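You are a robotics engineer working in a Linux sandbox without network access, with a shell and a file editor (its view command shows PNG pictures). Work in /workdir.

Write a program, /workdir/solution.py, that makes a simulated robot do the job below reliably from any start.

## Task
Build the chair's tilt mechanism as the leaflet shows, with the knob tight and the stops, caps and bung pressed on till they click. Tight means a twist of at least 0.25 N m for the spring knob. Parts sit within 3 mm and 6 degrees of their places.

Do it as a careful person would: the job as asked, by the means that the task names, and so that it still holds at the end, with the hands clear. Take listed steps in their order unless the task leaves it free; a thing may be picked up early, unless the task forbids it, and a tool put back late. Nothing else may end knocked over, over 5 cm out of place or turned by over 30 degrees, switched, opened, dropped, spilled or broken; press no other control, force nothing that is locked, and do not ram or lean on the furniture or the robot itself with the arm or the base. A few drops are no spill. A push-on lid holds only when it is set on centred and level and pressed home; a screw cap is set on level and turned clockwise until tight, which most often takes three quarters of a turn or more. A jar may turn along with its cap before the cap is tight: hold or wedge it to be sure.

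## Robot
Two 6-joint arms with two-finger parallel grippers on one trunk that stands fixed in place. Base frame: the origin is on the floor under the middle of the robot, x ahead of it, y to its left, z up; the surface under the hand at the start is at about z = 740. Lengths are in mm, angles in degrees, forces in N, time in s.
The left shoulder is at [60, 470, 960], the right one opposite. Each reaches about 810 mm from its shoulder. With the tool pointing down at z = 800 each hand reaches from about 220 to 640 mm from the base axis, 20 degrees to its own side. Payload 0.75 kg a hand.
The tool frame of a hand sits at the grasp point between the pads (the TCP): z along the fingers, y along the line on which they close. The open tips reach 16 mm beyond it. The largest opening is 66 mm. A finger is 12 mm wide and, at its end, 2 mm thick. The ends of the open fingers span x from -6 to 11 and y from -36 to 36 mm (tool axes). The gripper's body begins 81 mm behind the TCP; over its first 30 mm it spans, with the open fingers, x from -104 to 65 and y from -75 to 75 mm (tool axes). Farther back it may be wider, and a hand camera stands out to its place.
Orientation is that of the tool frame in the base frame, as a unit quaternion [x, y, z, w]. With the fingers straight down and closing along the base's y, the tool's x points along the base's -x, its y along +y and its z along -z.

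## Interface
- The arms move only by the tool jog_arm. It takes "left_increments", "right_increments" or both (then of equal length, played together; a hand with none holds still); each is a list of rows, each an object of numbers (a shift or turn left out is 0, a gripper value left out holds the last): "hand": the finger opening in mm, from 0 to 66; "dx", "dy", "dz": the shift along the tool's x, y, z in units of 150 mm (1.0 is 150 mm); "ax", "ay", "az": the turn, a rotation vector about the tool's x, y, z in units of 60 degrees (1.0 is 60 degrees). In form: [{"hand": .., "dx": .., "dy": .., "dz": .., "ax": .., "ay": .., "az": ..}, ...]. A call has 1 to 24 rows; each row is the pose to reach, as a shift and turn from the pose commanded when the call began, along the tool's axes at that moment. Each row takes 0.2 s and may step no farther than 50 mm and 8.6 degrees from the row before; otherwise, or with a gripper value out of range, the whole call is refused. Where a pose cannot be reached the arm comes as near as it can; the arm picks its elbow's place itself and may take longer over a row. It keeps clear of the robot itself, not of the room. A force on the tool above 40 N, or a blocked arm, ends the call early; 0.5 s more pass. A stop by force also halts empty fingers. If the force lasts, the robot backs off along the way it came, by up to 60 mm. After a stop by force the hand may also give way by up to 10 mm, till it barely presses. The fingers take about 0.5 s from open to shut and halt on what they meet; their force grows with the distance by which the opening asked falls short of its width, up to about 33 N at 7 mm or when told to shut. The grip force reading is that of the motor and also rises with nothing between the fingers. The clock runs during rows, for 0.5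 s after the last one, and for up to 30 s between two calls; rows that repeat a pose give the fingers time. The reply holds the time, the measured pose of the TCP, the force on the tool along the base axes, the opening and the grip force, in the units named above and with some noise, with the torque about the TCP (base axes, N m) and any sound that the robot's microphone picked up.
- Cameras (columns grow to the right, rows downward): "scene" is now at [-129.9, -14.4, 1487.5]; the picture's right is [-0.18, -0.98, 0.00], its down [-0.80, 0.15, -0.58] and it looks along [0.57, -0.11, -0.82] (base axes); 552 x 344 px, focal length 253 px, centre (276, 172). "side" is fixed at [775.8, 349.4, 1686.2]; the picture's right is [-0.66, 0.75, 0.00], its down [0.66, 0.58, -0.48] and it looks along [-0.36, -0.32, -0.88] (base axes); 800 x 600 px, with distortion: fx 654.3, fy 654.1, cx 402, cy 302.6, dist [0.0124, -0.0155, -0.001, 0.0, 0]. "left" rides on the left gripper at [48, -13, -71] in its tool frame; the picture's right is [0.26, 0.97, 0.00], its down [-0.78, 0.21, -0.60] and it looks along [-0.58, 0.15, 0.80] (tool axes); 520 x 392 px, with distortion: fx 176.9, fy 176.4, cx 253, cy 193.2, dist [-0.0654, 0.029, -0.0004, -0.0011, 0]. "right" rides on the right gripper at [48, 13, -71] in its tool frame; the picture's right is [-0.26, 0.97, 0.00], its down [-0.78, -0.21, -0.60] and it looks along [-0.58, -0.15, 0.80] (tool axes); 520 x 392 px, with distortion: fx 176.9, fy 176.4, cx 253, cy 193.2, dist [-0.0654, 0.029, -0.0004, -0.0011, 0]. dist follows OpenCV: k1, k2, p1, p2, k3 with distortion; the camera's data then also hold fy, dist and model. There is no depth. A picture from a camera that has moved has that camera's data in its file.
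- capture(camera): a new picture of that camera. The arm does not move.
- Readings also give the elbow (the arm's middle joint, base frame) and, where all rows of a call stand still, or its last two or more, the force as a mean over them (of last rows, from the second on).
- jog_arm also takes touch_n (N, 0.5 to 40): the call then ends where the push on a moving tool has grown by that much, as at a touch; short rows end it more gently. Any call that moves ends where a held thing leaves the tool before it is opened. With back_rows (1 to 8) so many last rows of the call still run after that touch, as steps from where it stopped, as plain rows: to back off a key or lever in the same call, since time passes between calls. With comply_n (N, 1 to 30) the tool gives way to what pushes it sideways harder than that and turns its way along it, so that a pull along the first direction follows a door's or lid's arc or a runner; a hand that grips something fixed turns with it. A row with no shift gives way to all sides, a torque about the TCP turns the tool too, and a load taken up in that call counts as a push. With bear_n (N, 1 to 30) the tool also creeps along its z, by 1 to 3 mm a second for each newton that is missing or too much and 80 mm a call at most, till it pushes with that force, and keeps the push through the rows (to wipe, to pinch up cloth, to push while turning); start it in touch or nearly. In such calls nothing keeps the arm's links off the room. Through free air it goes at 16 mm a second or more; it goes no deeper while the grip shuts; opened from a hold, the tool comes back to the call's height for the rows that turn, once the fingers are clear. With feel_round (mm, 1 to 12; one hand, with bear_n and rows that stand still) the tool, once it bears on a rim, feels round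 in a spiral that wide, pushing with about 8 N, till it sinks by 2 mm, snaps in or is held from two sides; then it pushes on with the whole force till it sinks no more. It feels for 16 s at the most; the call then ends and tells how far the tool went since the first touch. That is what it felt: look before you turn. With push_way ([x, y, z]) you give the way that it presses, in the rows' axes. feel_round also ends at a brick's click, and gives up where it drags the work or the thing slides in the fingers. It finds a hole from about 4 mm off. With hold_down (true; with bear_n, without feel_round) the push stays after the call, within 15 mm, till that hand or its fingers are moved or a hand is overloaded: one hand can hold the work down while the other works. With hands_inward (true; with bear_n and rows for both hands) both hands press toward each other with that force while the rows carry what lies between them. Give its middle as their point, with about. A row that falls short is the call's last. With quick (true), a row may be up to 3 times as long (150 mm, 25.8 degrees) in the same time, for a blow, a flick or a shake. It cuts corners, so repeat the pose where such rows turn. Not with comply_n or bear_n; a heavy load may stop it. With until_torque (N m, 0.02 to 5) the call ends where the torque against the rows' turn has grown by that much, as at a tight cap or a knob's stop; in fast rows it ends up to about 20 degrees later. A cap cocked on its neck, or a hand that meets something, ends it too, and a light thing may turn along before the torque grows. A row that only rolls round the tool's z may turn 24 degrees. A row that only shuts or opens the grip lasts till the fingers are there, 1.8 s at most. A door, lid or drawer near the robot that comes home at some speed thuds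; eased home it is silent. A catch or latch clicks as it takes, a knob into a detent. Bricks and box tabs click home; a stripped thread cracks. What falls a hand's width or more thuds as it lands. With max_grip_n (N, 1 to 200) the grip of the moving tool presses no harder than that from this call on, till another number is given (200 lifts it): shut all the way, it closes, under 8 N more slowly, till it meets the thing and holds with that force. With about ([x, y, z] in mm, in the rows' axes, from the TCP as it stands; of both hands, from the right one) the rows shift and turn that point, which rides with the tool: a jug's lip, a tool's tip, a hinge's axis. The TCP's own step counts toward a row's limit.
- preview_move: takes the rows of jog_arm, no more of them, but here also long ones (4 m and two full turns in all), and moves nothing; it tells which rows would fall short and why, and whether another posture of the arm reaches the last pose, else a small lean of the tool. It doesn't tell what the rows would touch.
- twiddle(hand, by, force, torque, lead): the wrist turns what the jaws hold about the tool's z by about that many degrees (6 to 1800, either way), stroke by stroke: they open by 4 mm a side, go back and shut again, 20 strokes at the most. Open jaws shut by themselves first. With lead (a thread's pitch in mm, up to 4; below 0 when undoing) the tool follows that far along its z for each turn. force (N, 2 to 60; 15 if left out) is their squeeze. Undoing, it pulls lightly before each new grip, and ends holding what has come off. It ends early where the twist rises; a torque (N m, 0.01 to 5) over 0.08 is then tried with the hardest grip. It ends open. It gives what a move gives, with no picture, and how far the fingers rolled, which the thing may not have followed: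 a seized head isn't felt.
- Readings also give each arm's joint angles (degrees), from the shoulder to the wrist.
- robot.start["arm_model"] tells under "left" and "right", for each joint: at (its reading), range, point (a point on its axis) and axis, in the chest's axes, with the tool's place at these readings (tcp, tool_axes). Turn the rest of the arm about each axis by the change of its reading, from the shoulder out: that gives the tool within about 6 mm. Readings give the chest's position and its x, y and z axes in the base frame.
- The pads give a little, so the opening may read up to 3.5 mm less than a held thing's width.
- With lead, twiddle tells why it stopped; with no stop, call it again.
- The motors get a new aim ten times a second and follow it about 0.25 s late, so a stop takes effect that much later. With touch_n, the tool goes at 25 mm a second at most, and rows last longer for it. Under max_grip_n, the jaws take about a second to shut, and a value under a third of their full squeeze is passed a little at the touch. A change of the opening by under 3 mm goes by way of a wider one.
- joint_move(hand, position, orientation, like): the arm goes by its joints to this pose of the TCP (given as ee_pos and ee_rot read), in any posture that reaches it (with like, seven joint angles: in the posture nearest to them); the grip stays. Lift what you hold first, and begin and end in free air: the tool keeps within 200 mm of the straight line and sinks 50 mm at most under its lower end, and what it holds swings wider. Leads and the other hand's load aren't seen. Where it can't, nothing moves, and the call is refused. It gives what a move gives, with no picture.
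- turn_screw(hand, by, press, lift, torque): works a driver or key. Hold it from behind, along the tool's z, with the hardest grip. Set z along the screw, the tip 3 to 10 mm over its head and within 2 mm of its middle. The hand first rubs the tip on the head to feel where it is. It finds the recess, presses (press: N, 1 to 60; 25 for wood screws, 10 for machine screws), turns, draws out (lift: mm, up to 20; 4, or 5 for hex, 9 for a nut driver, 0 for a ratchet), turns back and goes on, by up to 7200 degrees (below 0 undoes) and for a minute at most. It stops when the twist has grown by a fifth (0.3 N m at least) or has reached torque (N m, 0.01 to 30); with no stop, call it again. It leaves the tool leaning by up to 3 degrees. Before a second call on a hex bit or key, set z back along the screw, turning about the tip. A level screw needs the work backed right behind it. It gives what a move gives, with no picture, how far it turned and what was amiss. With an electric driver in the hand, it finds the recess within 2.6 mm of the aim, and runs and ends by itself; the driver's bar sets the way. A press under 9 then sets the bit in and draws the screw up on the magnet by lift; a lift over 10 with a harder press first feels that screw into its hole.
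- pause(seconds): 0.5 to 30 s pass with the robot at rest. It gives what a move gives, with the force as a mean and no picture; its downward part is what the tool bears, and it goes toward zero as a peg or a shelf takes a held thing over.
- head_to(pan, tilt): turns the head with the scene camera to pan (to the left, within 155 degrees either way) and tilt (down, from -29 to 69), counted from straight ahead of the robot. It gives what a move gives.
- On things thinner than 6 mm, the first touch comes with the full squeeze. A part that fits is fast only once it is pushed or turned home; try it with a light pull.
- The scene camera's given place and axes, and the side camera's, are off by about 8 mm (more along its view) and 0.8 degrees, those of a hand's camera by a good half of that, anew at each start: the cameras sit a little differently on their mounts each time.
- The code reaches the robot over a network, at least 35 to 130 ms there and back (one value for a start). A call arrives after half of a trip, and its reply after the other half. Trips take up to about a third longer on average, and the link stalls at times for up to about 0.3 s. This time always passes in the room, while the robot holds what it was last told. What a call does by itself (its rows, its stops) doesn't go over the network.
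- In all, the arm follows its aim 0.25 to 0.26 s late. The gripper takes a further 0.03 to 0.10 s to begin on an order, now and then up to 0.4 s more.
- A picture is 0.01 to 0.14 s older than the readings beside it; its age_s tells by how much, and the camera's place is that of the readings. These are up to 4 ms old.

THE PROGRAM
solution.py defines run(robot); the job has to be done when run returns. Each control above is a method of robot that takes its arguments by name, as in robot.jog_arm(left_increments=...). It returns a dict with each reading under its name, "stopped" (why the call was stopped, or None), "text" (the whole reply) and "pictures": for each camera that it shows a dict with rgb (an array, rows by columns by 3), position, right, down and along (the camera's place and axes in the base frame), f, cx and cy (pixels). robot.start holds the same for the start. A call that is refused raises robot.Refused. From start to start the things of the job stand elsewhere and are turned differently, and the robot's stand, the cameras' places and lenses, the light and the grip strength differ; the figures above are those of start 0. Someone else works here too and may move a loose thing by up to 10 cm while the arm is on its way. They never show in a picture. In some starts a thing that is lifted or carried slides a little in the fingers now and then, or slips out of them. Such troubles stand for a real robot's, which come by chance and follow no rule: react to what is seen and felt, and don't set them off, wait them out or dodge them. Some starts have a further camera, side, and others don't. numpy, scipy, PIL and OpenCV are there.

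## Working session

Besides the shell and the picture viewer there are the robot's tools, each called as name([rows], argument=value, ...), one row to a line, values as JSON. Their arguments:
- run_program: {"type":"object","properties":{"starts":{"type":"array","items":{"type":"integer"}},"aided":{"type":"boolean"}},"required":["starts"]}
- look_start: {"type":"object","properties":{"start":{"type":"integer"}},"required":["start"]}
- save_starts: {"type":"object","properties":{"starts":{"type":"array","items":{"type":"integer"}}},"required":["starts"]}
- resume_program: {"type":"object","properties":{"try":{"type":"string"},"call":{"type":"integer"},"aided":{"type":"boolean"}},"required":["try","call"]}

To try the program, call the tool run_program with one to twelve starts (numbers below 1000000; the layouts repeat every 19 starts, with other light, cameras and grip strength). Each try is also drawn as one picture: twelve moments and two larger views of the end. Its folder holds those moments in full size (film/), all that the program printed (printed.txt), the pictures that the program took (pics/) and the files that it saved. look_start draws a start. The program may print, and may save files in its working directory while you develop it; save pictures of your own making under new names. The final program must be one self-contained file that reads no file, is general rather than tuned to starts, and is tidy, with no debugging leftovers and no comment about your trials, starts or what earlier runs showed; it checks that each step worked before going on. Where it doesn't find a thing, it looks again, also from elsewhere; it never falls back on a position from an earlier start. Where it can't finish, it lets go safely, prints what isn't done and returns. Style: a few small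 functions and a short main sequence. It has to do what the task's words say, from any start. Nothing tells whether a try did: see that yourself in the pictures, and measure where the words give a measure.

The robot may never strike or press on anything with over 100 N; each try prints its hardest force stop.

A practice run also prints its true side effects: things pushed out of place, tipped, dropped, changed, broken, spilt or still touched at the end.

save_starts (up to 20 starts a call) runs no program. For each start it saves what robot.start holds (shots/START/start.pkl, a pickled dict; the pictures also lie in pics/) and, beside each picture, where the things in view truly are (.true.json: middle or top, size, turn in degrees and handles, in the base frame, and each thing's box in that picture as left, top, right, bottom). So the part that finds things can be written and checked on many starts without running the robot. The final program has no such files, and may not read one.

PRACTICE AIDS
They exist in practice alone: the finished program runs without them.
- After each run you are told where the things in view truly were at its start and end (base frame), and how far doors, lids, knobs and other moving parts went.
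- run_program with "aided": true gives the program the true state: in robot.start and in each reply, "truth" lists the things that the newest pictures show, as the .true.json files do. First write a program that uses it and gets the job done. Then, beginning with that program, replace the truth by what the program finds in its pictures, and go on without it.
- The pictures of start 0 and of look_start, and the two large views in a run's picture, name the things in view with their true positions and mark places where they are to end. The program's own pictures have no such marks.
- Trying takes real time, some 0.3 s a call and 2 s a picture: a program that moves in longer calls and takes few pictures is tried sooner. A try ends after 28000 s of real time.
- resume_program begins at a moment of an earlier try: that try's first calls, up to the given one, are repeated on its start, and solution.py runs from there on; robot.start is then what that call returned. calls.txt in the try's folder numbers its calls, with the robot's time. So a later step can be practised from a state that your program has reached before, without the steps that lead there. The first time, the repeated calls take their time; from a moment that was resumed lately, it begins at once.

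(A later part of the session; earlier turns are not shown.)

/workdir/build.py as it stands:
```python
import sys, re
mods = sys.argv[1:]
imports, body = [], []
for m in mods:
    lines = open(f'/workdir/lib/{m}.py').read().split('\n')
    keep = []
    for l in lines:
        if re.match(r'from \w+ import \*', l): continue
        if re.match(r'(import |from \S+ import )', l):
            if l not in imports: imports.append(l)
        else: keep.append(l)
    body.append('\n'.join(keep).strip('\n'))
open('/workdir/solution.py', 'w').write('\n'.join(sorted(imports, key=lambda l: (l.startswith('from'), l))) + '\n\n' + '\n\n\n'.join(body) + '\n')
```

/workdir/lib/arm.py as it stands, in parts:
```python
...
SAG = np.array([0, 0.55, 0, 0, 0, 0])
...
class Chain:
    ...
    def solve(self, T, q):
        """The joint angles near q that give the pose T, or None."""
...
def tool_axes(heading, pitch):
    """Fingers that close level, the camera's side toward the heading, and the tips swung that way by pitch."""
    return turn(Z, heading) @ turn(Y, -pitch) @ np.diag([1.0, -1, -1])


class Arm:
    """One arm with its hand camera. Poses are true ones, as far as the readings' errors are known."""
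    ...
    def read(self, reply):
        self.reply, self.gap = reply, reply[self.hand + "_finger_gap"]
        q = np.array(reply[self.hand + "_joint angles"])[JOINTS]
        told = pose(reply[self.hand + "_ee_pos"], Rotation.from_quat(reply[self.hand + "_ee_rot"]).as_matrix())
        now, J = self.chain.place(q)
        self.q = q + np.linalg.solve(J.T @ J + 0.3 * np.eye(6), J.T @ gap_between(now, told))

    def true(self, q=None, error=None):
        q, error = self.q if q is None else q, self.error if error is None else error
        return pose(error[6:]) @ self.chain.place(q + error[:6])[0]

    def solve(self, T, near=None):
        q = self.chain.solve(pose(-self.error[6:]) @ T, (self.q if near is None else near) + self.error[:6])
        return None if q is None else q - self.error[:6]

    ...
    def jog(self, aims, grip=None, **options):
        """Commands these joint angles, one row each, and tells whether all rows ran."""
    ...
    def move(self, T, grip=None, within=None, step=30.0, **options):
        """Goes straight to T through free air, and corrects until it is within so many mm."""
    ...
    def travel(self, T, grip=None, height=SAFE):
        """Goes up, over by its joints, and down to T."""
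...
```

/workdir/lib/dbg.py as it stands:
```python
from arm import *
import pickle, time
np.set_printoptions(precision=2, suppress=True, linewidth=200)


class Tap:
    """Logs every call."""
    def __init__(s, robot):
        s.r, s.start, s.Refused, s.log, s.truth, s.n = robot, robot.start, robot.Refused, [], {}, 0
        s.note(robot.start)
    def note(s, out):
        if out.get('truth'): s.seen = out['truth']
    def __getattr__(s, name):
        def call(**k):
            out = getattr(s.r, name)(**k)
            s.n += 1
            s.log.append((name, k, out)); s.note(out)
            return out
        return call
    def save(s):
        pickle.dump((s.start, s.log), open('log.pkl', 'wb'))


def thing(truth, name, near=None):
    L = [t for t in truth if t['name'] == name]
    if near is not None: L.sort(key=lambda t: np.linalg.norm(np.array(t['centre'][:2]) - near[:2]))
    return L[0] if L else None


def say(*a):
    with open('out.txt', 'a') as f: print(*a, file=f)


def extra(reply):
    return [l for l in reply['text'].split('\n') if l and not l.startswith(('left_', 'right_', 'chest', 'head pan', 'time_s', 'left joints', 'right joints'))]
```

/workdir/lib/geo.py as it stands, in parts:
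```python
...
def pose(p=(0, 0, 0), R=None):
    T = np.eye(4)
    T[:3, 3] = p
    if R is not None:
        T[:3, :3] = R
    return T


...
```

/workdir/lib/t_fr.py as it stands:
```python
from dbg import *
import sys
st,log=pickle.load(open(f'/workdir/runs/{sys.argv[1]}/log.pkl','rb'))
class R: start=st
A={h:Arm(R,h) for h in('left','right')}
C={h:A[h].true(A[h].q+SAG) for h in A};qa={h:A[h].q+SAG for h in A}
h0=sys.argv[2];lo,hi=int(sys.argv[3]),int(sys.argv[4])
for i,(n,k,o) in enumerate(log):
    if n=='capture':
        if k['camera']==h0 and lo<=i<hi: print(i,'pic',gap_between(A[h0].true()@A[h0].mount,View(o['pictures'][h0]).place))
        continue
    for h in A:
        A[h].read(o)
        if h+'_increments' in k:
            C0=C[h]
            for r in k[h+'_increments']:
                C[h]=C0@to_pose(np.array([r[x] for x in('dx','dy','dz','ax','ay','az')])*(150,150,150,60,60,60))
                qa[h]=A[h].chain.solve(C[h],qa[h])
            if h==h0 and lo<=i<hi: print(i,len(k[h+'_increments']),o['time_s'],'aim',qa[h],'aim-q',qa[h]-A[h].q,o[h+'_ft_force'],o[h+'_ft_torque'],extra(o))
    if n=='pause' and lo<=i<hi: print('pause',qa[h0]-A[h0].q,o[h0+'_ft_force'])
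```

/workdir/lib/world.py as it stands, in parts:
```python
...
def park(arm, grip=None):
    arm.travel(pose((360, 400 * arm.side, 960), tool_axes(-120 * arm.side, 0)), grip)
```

```bash
cd /workdir/lib; python t_fr.py 004_start15 right 18 125 | cut -c1-200 | awk 'NR<=52 || NR>76' | head -90
```

```text
18 pic [-0.18 -0.15  0.02 -0.    0.01 -0.1 ]
19 3 21.6 aim [-9.2  30.84 80.13 -1.79 44.16  0.45] aim-q [-0.21 -0.46 -0.45 -2.36 -0.04  0.99] [-4.1, 1.1, 0.8] [0.05, -0.02, -0.05] []
20 pic [-0.16 -0.16 -0.06 -0.    0.01 -0.1 ]
21 9 24.0 aim [22.85  2.81 98.66 -2.07 78.7   1.1 ] aim-q [ 0.97 -0.19 -0.1  -0.96  0.58  1.3 ] [5.9, 2.0, 0.8] [-0.03, -0.07, 0.1] []
22 11 26.8 aim [53.85 35.15 74.48 -0.92 56.09 60.84] aim-q [ 0.36  0.62  0.22 -0.52 -0.43  0.77] [-5.3, -8.3, 0.1] [-0.02, 0.06, 0.03] []
23 2 27.8 aim [54.05 34.99 74.83 -0.98 55.91 61.07] aim-q [ 0.47  0.38  0.69 -0.4  -0.55  0.6 ] [-3.2, -5.2, 0.6] [0.07, -0.04, 0.06] []
24 2 28.7 aim [54.25 34.82 75.18 -1.04 55.73 61.3 ] aim-q [ 0.41  0.24  0.96 -0.39 -0.52  0.62] [1.0, 2.1, 1.3] [-0.07, 0.07, 0.03] []
25 2 29.7 aim [54.45 34.66 75.53 -1.1  55.55 61.53] aim-q [ 0.45  0.06  0.93 -0.4  -0.53  0.58] [3.0, 4.8, -0.1] [-0.04, 0.07, 0.03] []
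26 2 30.6 aim [54.65 34.49 75.87 -1.16 55.37 61.76] aim-q [ 0.32 -0.11  0.86 -0.33 -0.5   0.5 ] [4.9, 6.3, 1.2] [-0.07, 0.11, 0.04] []
27 2 31.6 aim [54.85 34.33 76.21 -1.23 55.2  61.99] aim-q [ 0.26 -0.29  0.91 -0.25 -0.5   0.41] [4.8, 6.9, -0.2] [-0.04, 0.12, 0.06] []
28 2 32.5 aim [55.05 34.18 76.55 -1.29 55.02 62.23] aim-q [ 0.32 -0.43  0.54 -0.28 -0.2   0.47] [7.0, 7.9, -0.4] [-0.07, 0.08, 0.04] []
29 2 33.5 aim [54.85 34.33 76.21 -1.23 55.2  61.99] aim-q [ 0.11 -0.25  0.18 -0.22 -0.04  0.24] [4.4, 6.4, -0.5] [0.02, -0.01, 0.05] []
30 2 34.4 aim [54.65 34.49 75.87 -1.16 55.37 61.76] aim-q [-0.09 -0.07 -0.1  -0.16 -0.14  0.03] [0.1, 0.3, -2.5] [0.04, -0.08, 0.0] []
31 2 35.4 aim [54.45 34.66 75.53 -1.1  55.55 61.53] aim-q [-0.26  0.14 -0.26 -0.16 -0.34 -0.04] [-3.8, -3.9, -1.9] [0.07, -0.06, -0.04] []
32 2 36.3 aim [54.25 34.82 75.18 -1.04 55.73 61.3 ] aim-q [-0.26  0.31 -0.21 -0.22 -0.34 -0.03] [-4.2, -4.5, -2.6] [0.06, -0.08, -0.06] []
33 2 37.3 aim [54.05 34.99 74.83 -0.98 55.91 61.07] aim-q [-0.3   0.47 -0.46 -0.22 -0.26 -0.07] [-4.9, -5.2, -1.2] [0.04, -0.08, -0.06] []
34 2 38.2 aim [53.85 35.15 74.48 -0.92 56.09 60.84] aim-q [-0.34  0.67 -0.24 -0.12 -0.26 -0.14] [-5.5, -7.1, -0.7] [0.01, -0.07, -0.1] []
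35 2 39.2 aim [53.65 35.32 74.12 -0.86 56.28 60.61] aim-q [-0.4   0.82 -0.25 -0.17 -0.25 -0.18] [-6.6, -7.8, -0.2] [0.06, -0.06, -0.06] []
36 2 40.1 aim [53.46 35.5  73.76 -0.8  56.46 60.38] aim-q [-0.44  0.78 -0.09 -0.14 -0.33 -0.25] [-6.7, -8.2, 0.7] [0.03, -0.09, -0.08] []
37 2 41.1 aim [53.26 35.67 73.39 -0.74 56.65 60.16] aim-q [-0.43  0.82 -0.26 -0.16 -0.21 -0.21] [-6.0, -7.0, -0.2] [0.04, -0.06, -0.03] []
38 2 42.0 aim [53.06 35.85 73.02 -0.68 56.84 59.94] aim-q [-0.42  0.82 -0.36 -0.14 -0.1  -0.22] [-7.2, -7.9, 0.0] [0.02, -0.06, -0.06] []
39 2 43.0 aim [52.87 36.03 72.65 -0.62 57.04 59.71] aim-q [-0.37  0.74 -0.39 -0.17  0.   -0.16] [-7.7, -7.1, -0.7] [0.06, -0.08, -0.06] []
40 2 44.0 aim [52.68 36.21 72.27 -0.56 57.23 59.49] aim-q [-0.41  0.7  -0.27 -0.18 -0.13 -0.19] [-5.6, -6.0, 0.6] [-0.03, 0.01, -0.07] []
41 2 44.9 aim [52.87 36.03 72.65 -0.62 57.04 59.71] aim-q [-0.2   0.5   0.15 -0.23 -0.32  0.04] [-3.3, -4.3, 0.9] [-0.09, -0.01, -0.02] []
42 2 45.9 aim [53.06 35.85 73.02 -0.68 56.84 59.94] aim-q [-0.01  0.33  0.49 -0.27 -0.4   0.25] [0.9, 0.5, -0.3] [-0.06, 0.02, 0.03] []
43 2 46.8 aim [53.26 35.67 73.39 -0.74 56.65 60.16] aim-q [ 0.17  0.13  0.78 -0.38 -0.32  0.48] [3.0, 3.6, 1.2] [-0.06, 0.06, 0.06] []
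44 2 47.8 aim [53.46 35.5  73.76 -0.8  56.46 60.38] aim-q [ 0.35 -0.03  0.68 -0.33 -0.29  0.55] [4.6, 4.9, 0.8] [-0.07, 0.07, 0.09] []
45 2 48.7 aim [53.65 35.32 74.12 -0.86 56.28 60.61] aim-q [ 0.3  -0.2   0.8  -0.33 -0.4   0.49] [4.7, 6.1, -0.1] [-0.06, 0.09, 0.04] []
46 2 49.7 aim [53.85 35.15 74.48 -0.92 56.09 60.84] aim-q [ 0.46 -0.35  0.7  -0.44 -0.23  0.68] [5.2, 7.6, 0.0] [-0.08, 0.09, 0.05] []
47 2 50.6 aim [53.96 35.46 73.85 -0.95 56.42 60.96] aim-q [ 0.31 -0.05  0.06 -0.29 -0.07  0.47] [-0.4, -1.2, -1.7] [0.08, -0.01, 0.04] []
48 2 51.6 aim [54.07 35.77 73.21 -0.98 56.75 61.08] aim-q [ 0.27  0.27 -0.13 -0.3  -0.23  0.34] [-4.5, -6.1, -0.9] [0.04, 0.0, 0.05] []
49 2 52.5 aim [54.18 36.08 72.57 -1.01 57.08 61.19] aim-q [ 0.27  0.58 -0.11 -0.28 -0.1   0.33] [-6.1, -8.0, -0.4] [0.1, 0.0, 0.03] []
50 2 53.5 aim [54.29 36.4  71.92 -1.03 57.41 61.31] aim-q [ 0.24  0.77 -0.26 -0.34 -0.19  0.31] [-6.1, -9.0, 0.2] [0.08, -0.02, 0.09] []
51 2 54.4 aim [54.4  36.72 71.26 -1.06 57.75 61.43] aim-q [ 0.16  0.79 -0.31 -0.25 -0.14  0.22] [-5.5, -9.9, 0.6] [0.05, -0.03, 0.09] []
52 2 55.4 aim [54.51 37.04 70.6  -1.09 58.1  61.54] aim-q [ 0.26  0.78 -0.25 -0.26 -0.15  0.3 ] [-5.1, -8.9, -0.3] [0.08, 0.01, 0.07] []
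53 2 56.4 aim [54.4  36.72 71.26 -1.06 57.75 61.43] aim-q [ 0.15  0.49  0.35 -0.28 -0.18  0.29] [-0.8, -0.7, 0.8] [-0.05, 0.04, 0.01] []
54 2 57.3 aim [54.29 36.4  71.92 -1.03 57.41 61.31] aim-q [ 0.02  0.2   0.43 -0.21 -0.08  0.14] [2.1, 3.2, 0.8] [0.01, 0.02, -0.02] []
55 2 58.3 aim [54.18 36.08 72.57 -1.01 57.08 61.19] aim-q [-0.07 -0.13  0.67 -0.2  -0.33 -0.05] [5.3, 6.9, -0.1] [-0.05, 0.03, -0.06] []
56 2 59.2 aim [54.07 35.77 73.21 -0.98 56.75 61.08] aim-q [-0.16 -0.45  0.7  -0.21 -0.23 -0.03] [5.3, 7.8, 0.3] [-0.11, 0.02, -0.06] []
57 2 60.2 aim [53.96 35.46 73.85 -0.95 56.42 60.96] aim-q [-0.29 -0.74  0.59 -0.11 -0.16 -0.18] [5.4, 9.4, -2.1] [-0.09, 0.04, -0.08] []
58 2 61.1 aim [53.85 35.15 74.48 -0.92 56.09 60.84] aim-q [-0.34 -0.93  0.63 -0.23 -0.11 -0.11] [5.9, 10.4, -0.4] [-0.14, 0.03, -0.07] []
59 2 62.1 aim [53.74 34.85 75.1  -0.89 55.77 60.71] aim-q [-0.36 -1.02  0.82 -0.18 -0.3  -0.23] [5.5, 9.8, -1.2] [-0.11, 0.01, -0.07] []
60 2 63.0 aim [53.62 34.55 75.72 -0.86 55.45 60.59] aim-q [-0.36 -0.73  0.64 -0.2  -0.34 -0.23] [6.6, 10.2, -1.7] [-0.09, 0.04, -0.07] []
61 2 64.0 aim [53.51 34.26 76.33 -0.83 55.13 60.47] aim-q [-0.4  -0.81  0.7  -0.08 -0.24 -0.1 ] [6.2, 10.1, -1.8] [-0.12, 0.05, -0.06] []
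62 2 64.9 aim [53.39 33.96 76.94 -0.8  54.82 60.34] aim-q [-0.33 -0.79  0.69 -0.12 -0.22 -0.02] [6.1, 9.2, -1.4] [-0.06, 0.03, -0.04] []
63 2 65.9 aim [53.28 33.67 77.54 -0.76 54.51 60.21] aim-q [-0.44 -0.77  0.69 -0.08 -0.26 -0.14] [6.0, 9.1, -2.0] [-0.08, 0.02, -0.02] []
64 2 66.8 aim [53.16 33.38 78.13 -0.73 54.2  60.08] aim-q [-0.43 -0.81  0.76 -0.12 -0.38 -0.19] [7.1, 9.8, -2.2] [-0.08, 0.01, -0.06] []
65 2 67.8 aim [53.28 33.67 77.54 -0.76 54.51 60.21] aim-q [-0.28 -0.48  0.12 -0.18 -0.29 -0.03] [1.6, 1.3, -2.2] [0.04, -0.08, -0.04] []
66 2 68.7 aim [53.39 33.96 76.94 -0.8  54.82 60.34] aim-q [-0.16 -0.18 -0.44 -0.21 -0.04  0.1 ] [-0.2, -0.9, -2.3] [0.08, -0.03, 0.04] []
67 2 69.7 aim [53.51 34.26 76.33 -0.83 55.13 60.47] aim-q [-0.07  0.08 -0.51 -0.17 -0.09  0.19] [-2.7, -2.9, -3.2] [0.08, -0.03, 0.04] []
68 2 70.7 aim [53.62 34.55 75.72 -0.86 55.45 60.59] aim-q [ 0.07  0.42 -0.66 -0.24  0.01  0.4 ] [-2.9, -5.5, -1.2] [0.06, -0.01, 0.09] []
69 2 71.6 aim [53.74 34.85 75.1  -0.89 55.77 60.71] aim-q [ 0.14  0.74 -0.95 -0.25  0.15  0.3 ] [-4.5, -6.1, -0.8] [0.07, -0.03, 0.04] []
94 2 95.4 aim [53.85 35.15 74.48 -0.92 56.09 60.84] aim-q [ 0.07  0.71  0.02 -0.26 -0.13  0.23] [0.2, -1.5, 0.2] [-0.09, 0.07, -0.01] []
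95 2 96.4 aim [54.65 34.49 75.87 -1.16 55.37 61.76] aim-q [ 0.32  0.    0.74 -0.36 -0.28  0.54] [4.0, 5.0, 0.4] [-0.07, 0.1, 0.09] []
96 pic [-0.26 -0.41  0.46 -0.11  0.07 -0.03]
97 2 97.4 aim [55.45 33.87 77.21 -1.42 54.68 62.7 ] aim-q [ 0.19 -0.61  0.58 -0.31 -0.2   0.38] [7.6, 8.2, -2.0] [-0.07, 0.09, 0.08] []
98 pic [-0.2  -0.48  0.32 -0.06  0.04 -0.03]
99 2 98.4 aim [54.65 34.49 75.87 -1.16 55.37 61.76] aim-q [-0.26  0.05 -0.08 -0.17 -0.15 -0.03] [-4.0, -5.7, -1.3] [0.05, -0.05, -0.06] []
100 pic [-0.03 -0.42  0.07 -0.08  0.04 -0.06]
101 2 99.4 aim [53.85 35.15 74.48 -0.92 56.09 60.84] aim-q [-0.16  0.77 -0.42 -0.11 -0.09 -0.07] [-5.7, -7.7, -0.2] [0.03, -0.09, -0.07] []
102 pic [-0.02 -0.37  0.13 -0.03  0.08 -0.04]
103 2 100.4 aim [53.06 35.85 73.02 -0.68 56.84 59.94] aim-q [-0.24  0.63  0.03 -0.15 -0.28 -0.12] [-7.0, -8.4, -0.4] [-0.01, -0.05, -0.06] []
104 pic [-0.07 -0.41  0.26 -0.08  0.04 -0.01]
105 2 101.4 aim [52.29 36.58 71.5  -0.45 57.63 59.06] aim-q [-0.26  0.74 -0.22 -0.12 -0.17 -0.17] [-6.3, -8.7, -0.3] [0.06, -0.07, -0.08] []
106 pic [-0.19 -0.37  0.15 -0.06  0.08 -0.02]
107 2 102.4 aim [53.06 35.85 73.02 -0.68 56.84 59.94] aim-q [ 0.49 -0.04  0.82 -0.35 -0.43  0.58] [5.0, 5.2, 2.1] [-0.08, 0.06, 0.08] []
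108 pic [-0.12 -0.55  0.23 -0.07  0.08 -0.  ]
109 2 103.4 aim [53.85 35.15 74.48 -0.92 56.09 60.84] aim-q [ 0.17 -0.72  0.69 -0.29 -0.42  0.37] [5.8, 6.3, -2.5] [0.03, 0.02, 0.05] []
110 pic [-0.03 -0.34  0.61 -0.04  0.06 -0.01]
111 2 104.5 aim [54.29 36.4  71.92 -1.03 57.41 61.31] aim-q [ 0.26  0.55 -0.05 -0.31 -0.27  0.43] [-6.4, -9.1, -0.4] [0.06, -0.02, 0.11] []
112 pic [-0.09 -0.36  0.06 -0.05  0.09 -0.05]
113 2 105.5 aim [54.72 37.7  69.25 -1.14 58.79 61.77] aim-q [ 0.37  0.71 -0.19 -0.31 -0.18  0.46] [-6.5, -8.7, -1.3] [0.1, -0.07, 0.06] []
114 pic [ 0.07 -0.44  0.42 -0.05  0.06  0.03]
115 2 106.5 aim [54.29 36.4  71.92 -1.03 57.41 61.31] aim-q [-0.05 -0.6   0.73 -0.25 -0.26  0.07] [5.9, 8.5, -0.6] [-0.09, 0.03, -0.04] []
116 pic [ 0.04 -0.38  0.25 -0.08  0.03 -0.02]
117 2 107.5 aim [53.85 35.15 74.48 -0.92 56.09 60.84] aim-q [-0.35 -0.98  0.81 -0.12 -0.26 -0.23] [5.9, 8.8, -2.0] [-0.12, -0.01, -0.11] []
118 pic [-0.1  -0.33  0.24 -0.07  0.05  0.01]
119 2 108.5 aim [53.39 33.96 76.94 -0.8  54.82 60.34] aim-q [-0.36 -0.81  0.77 -0.12 -0.28 -0.23] [7.2, 9.2, -2.0] [-0.09, 0.04, -0.1] []
120 pic [-0.34 -0.42  0.29 -0.1   0.08  0.03]
121 2 109.5 aim [52.93 32.82 79.31 -0.66 53.59 59.82] aim-q [-0.31 -0.96  0.93 -0.18 -0.33 -0.07] [5.9, 8.5, -1.3] [-0.1, 0.03, -0.05] []
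122 pic [-0.37 -0.08  0.25 -0.09  0.04 -0.03]
123 2 110.5 aim [53.39 33.96 76.94 -0.8  54.82 60.34] aim-q [ 0.13  0.18 -0.15 -0.27 -0.09  0.42] [-3.7, -5.8, -1.5] [0.04, -0.06, 0.05] []
124 pic [-0.14 -0.42  0.25 -0.09  0.08 -0.04]
```

```bash
cd /workdir/lib; cat > x2.py <<'E'
from dbg import *
from world import *


def run(robot):
    robot = Tap(robot)
    try:
        arms = [Arm(robot, h) for h in ('left', 'right')]
        for a in arms: park(a)
        rng = np.random.default_rng(1)
        arm = arms[0]
        T0 = pose((400, 50 * arm.side, 880), tool_axes(-90 * arm.side, 35))
        arm.travel(T0, 0, height=885)
        q0 = arm.aim.copy()
        def show(tag): say(tag, 'aim', arm.aim - q0, 'aim-q', arm.aim - arm.q, arm.true()[:3, 3] - T0[:3, 3], arm.reply['left_ft_force'], arm.reply['left_ft_torque'], extra(arm.reply))
        for back, rows in ((2.5, 1), (2.5, 4), (-2.5, 1), (-2.5, 4)):
            for k in range(7):
                goal = q0 + (rng.uniform(-.4, .4, 6) if k > 2 else 0)
                arm.jog([goal + back / 2] + [goal + back] * 3 + [goal + back * (1 - (i + 1) / rows) for i in range(rows)] + [goal])
                show(f'B{back},{rows}')
            for s in (0.5, 1, 3):
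                arm.read(robot.pause(seconds=s)); show('pause')
        arm.jog([arm.q + SAG * .3] * 2); show('centre')
        for s in (0.5, 1, 3, 10):
            arm.read(robot.pause(seconds=s)); show('pause')
        for j in (3, 4, 5):
            for s in [.1] * 5 + [-.1] * 7 + [.4, -.4, .4]:
                arm.jog([arm.aim + np.eye(6)[j] * s]); show(f'W{j}')
        for p in (0, 35):
            T0 = pose((330, 140, 800), tool_axes(-90, p))
            arm.travel(T0, 0, height=860); q0 = arm.aim.copy(); A = arm.true(arm.aim)
            for d in list(range(30, 100, 6)):
                arm.jog([arm.solve(pose(-Z * d) @ A, arm.aim)] * 2); show(f'P{p} {d}')
                if arm.reply['stopped'] or abs(arm.reply['left_ft_force'][2]) > 25: break
            arm.aim = arm.q + SAG
            arm.move(T0)
    finally:
        robot.save()
E
cd /workdir; python build.py geo edge parts arm world dbg x2
```

```text
(no output)
```

run_program(starts=[2])

```text
start 2: the program crashed; ended at 10 s after 4 calls; force stops 0; side effects: none; picture: runs/006_start2/film.png
truly, at the start (base frame, mm): cheek plate middle [433.0, -100.0, 786.0], turned -81.0 degrees; socket rocker middle [565.0, 220.0, 785.0], turned 0.0 degrees; pivot bush middle [395.0, 198.0, 776.0], turned 90.0 degrees; pivot bush middle [395.0, -363.0, 776.0], turned 90.0 degrees; pivot pin middle [320.0, -433.0, 776.0], turned -26.0 degrees; paddle lever middle [320.0, 220.0, 776.0], turned -52.0 degrees; spring seat middle [470.0, -360.0, 766.0], turned -90.0 degrees; tension spring middle [552.0, -525.0, 774.0], turned -176.0 degrees; thrust washer middle [470.0, -502.0, 764.0], turned -90.0 degrees; tilt stop middle [432.0, 386.0, 746.0], turned -178.0 degrees; tilt stop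 middle [589.0, -75.0, 746.0], turned -127.0 degrees; tilt stop middle [632.0, 177.0, 746.0], turned -106.0 degrees; pin cap middle [395.0, 281.0, 776.0], turned 8.0 degrees; lever cap middle [395.0, -449.0, 776.0], turned 64.0 degrees; spring knob middle [563.0, -409.0, 768.0], turned 111.0 degrees; socket bung middle [315.0, -310.0, 752.0], turned -77.0 degrees
truly, at the end (base frame, mm): cheek plate middle [433.0, -100.0, 786.0], turned -81.0 degrees; socket rocker middle [565.0, 220.0, 785.0], turned 0.0 degrees; pivot bush middle [395.0, 198.0, 776.0], turned 90.0 degrees; pivot bush middle [395.0, -363.0, 776.0], turned 90.0 degrees; pivot pin middle [320.0, -433.0, 776.0], turned -26.0 degrees; paddle lever middle [320.0, 220.0, 776.0], turned -52.0 degrees; spring seat middle [470.0, -360.0, 766.0], turned -90.0 degrees; tension spring middle [552.0, -525.0, 774.0], turned -176.0 degrees; thrust washer middle [470.0, -502.0, 764.0], turned -90.0 degrees; tilt stop middle [432.0, 386.0, 746.0], turned -178.0 degrees; tilt stop middle [589.0, -75.0, 746.0], turned -127.0 degrees; tilt stop middle [632.0, 177.0, 746.0], turned -106.0 degrees; pin cap middle [395.0, 281.0, 776.0], turned 8.0 degrees; lever cap middle [395.0, -449.0, 776.0], turned 64.0 degrees; spring knob middle [563.0, -409.0, 768.0], turned 111.0 degrees; socket bung middle [315.0, -310.0, 752.0], turned -77.0 degrees
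Traceback (most recent call last):
  File "solution.py", line 691, in run
    arm.jog([goal + back / 2] + [goal + back] * 3 + [goal + back * (1 - (i + 1) / rows) for i in range(rows)] + [goal])
    ~~~~~~~^^^^^^^^^^^^^^^^^^^^^^^^^^^^^^^^^^^^^^^^^^^^^^^^^^^^^^^^^^^^^^^^^^^^^^^^^^^^^^^^^^^^^^^^^^^^^^^^^^^^^^^^^^^^
  File "solution.py", line 477, in jog
    self.read(self.robot.jog_arm(**{self.hand + "_increments": rows}, **options))
              ~~~~~~~~~~~~~~~~~~^^^^^^^^^^^^^^^^^^^^^^^^^^^^^^^^^^^^^^^^^^^^^^^^
  File "solution.py", line 654, in call
    out = getattr(s.r, name)(**k)
Refused: row 5 steps farther than a row can; nothing moved
```

```bash
cd /workdir/lib; sed -i 's/((2.5, 1), (2.5, 4), (-2.5, 1), (-2.5, 4))/((2.4, 2), (2.4, 6), (-2.4, 2), (-2.4, 6))/' x2.py; cd ..; python build.py geo edge parts arm world dbg x2
```

```text
(no output)
```

run_program(starts=[2], aided=true)

```text
start 2: the program ran to its end; ended at 169 s after 104 calls; force stops 0; side effects: tilt left is still touched; picture: runs/007_start2/film.png
truly, at the start (base frame, mm): cheek plate middle [433.0, -100.0, 786.0], turned -81.0 degrees; socket rocker middle [565.0, 220.0, 785.0], turned 0.0 degrees; pivot bush middle [395.0, 198.0, 776.0], turned 90.0 degrees; pivot bush middle [395.0, -363.0, 776.0], turned 90.0 degrees; pivot pin middle [320.0, -433.0, 776.0], turned -26.0 degrees; paddle lever middle [320.0, 220.0, 776.0], turned -52.0 degrees; spring seat middle [470.0, -360.0, 766.0], turned -90.0 degrees; tension spring middle [552.0, -525.0, 774.0], turned -176.0 degrees; thrust washer middle [470.0, -502.0, 764.0], turned -90.0 degrees; tilt stop middle [432.0, 386.0, 746.0], turned -178.0 degrees; tilt stop middle [589.0, -75.0, 746.0], turned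 -127.0 degrees; tilt stop middle [632.0, 177.0, 746.0], turned -106.0 degrees; pin cap middle [395.0, 281.0, 776.0], turned 8.0 degrees; lever cap middle [395.0, -449.0, 776.0], turned 64.0 degrees; spring knob middle [563.0, -409.0, 768.0], turned 111.0 degrees; socket bung middle [315.0, -310.0, 752.0], turned -77.0 degrees
truly, at the end (base frame, mm): cheek plate middle [433.0, -100.0, 786.0], turned -81.0 degrees; socket rocker middle [562.0, 221.0, 785.0], turned -1.0 degrees; pivot bush middle [392.0, 203.0, 776.0], turned 89.0 degrees; pivot bush middle [395.0, -363.0, 776.0], turned 90.0 degrees; pivot pin middle [320.0, -433.0, 776.0], turned -26.0 degrees; paddle lever middle [309.0, 229.0, 780.0], turned -91.0 degrees; spring seat middle [470.0, -360.0, 766.0], turned -90.0 degrees; tension spring middle [552.0, -525.0, 774.0], turned -176.0 degrees; thrust washer middle [470.0, -502.0, 764.0], turned -90.0 degrees; tilt stop middle [432.0, 386.0, 746.0], turned -178.0 degrees; tilt stop middle [589.0, -75.0, 746.0], turned -127.0 degrees; tilt stop middle [632.0, 177.0, 746.0], turned -106.0 degrees; pin cap middle [394.0, 286.0, 776.0], turned -91.0 degrees; lever cap middle [395.0, -449.0, 776.0], turned 64.0 degrees; spring knob middle [563.0, -409.0, 768.0], turned 111.0 degrees; socket bung middle [315.0, -310.0, 752.0], turned -77.0 degrees
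```

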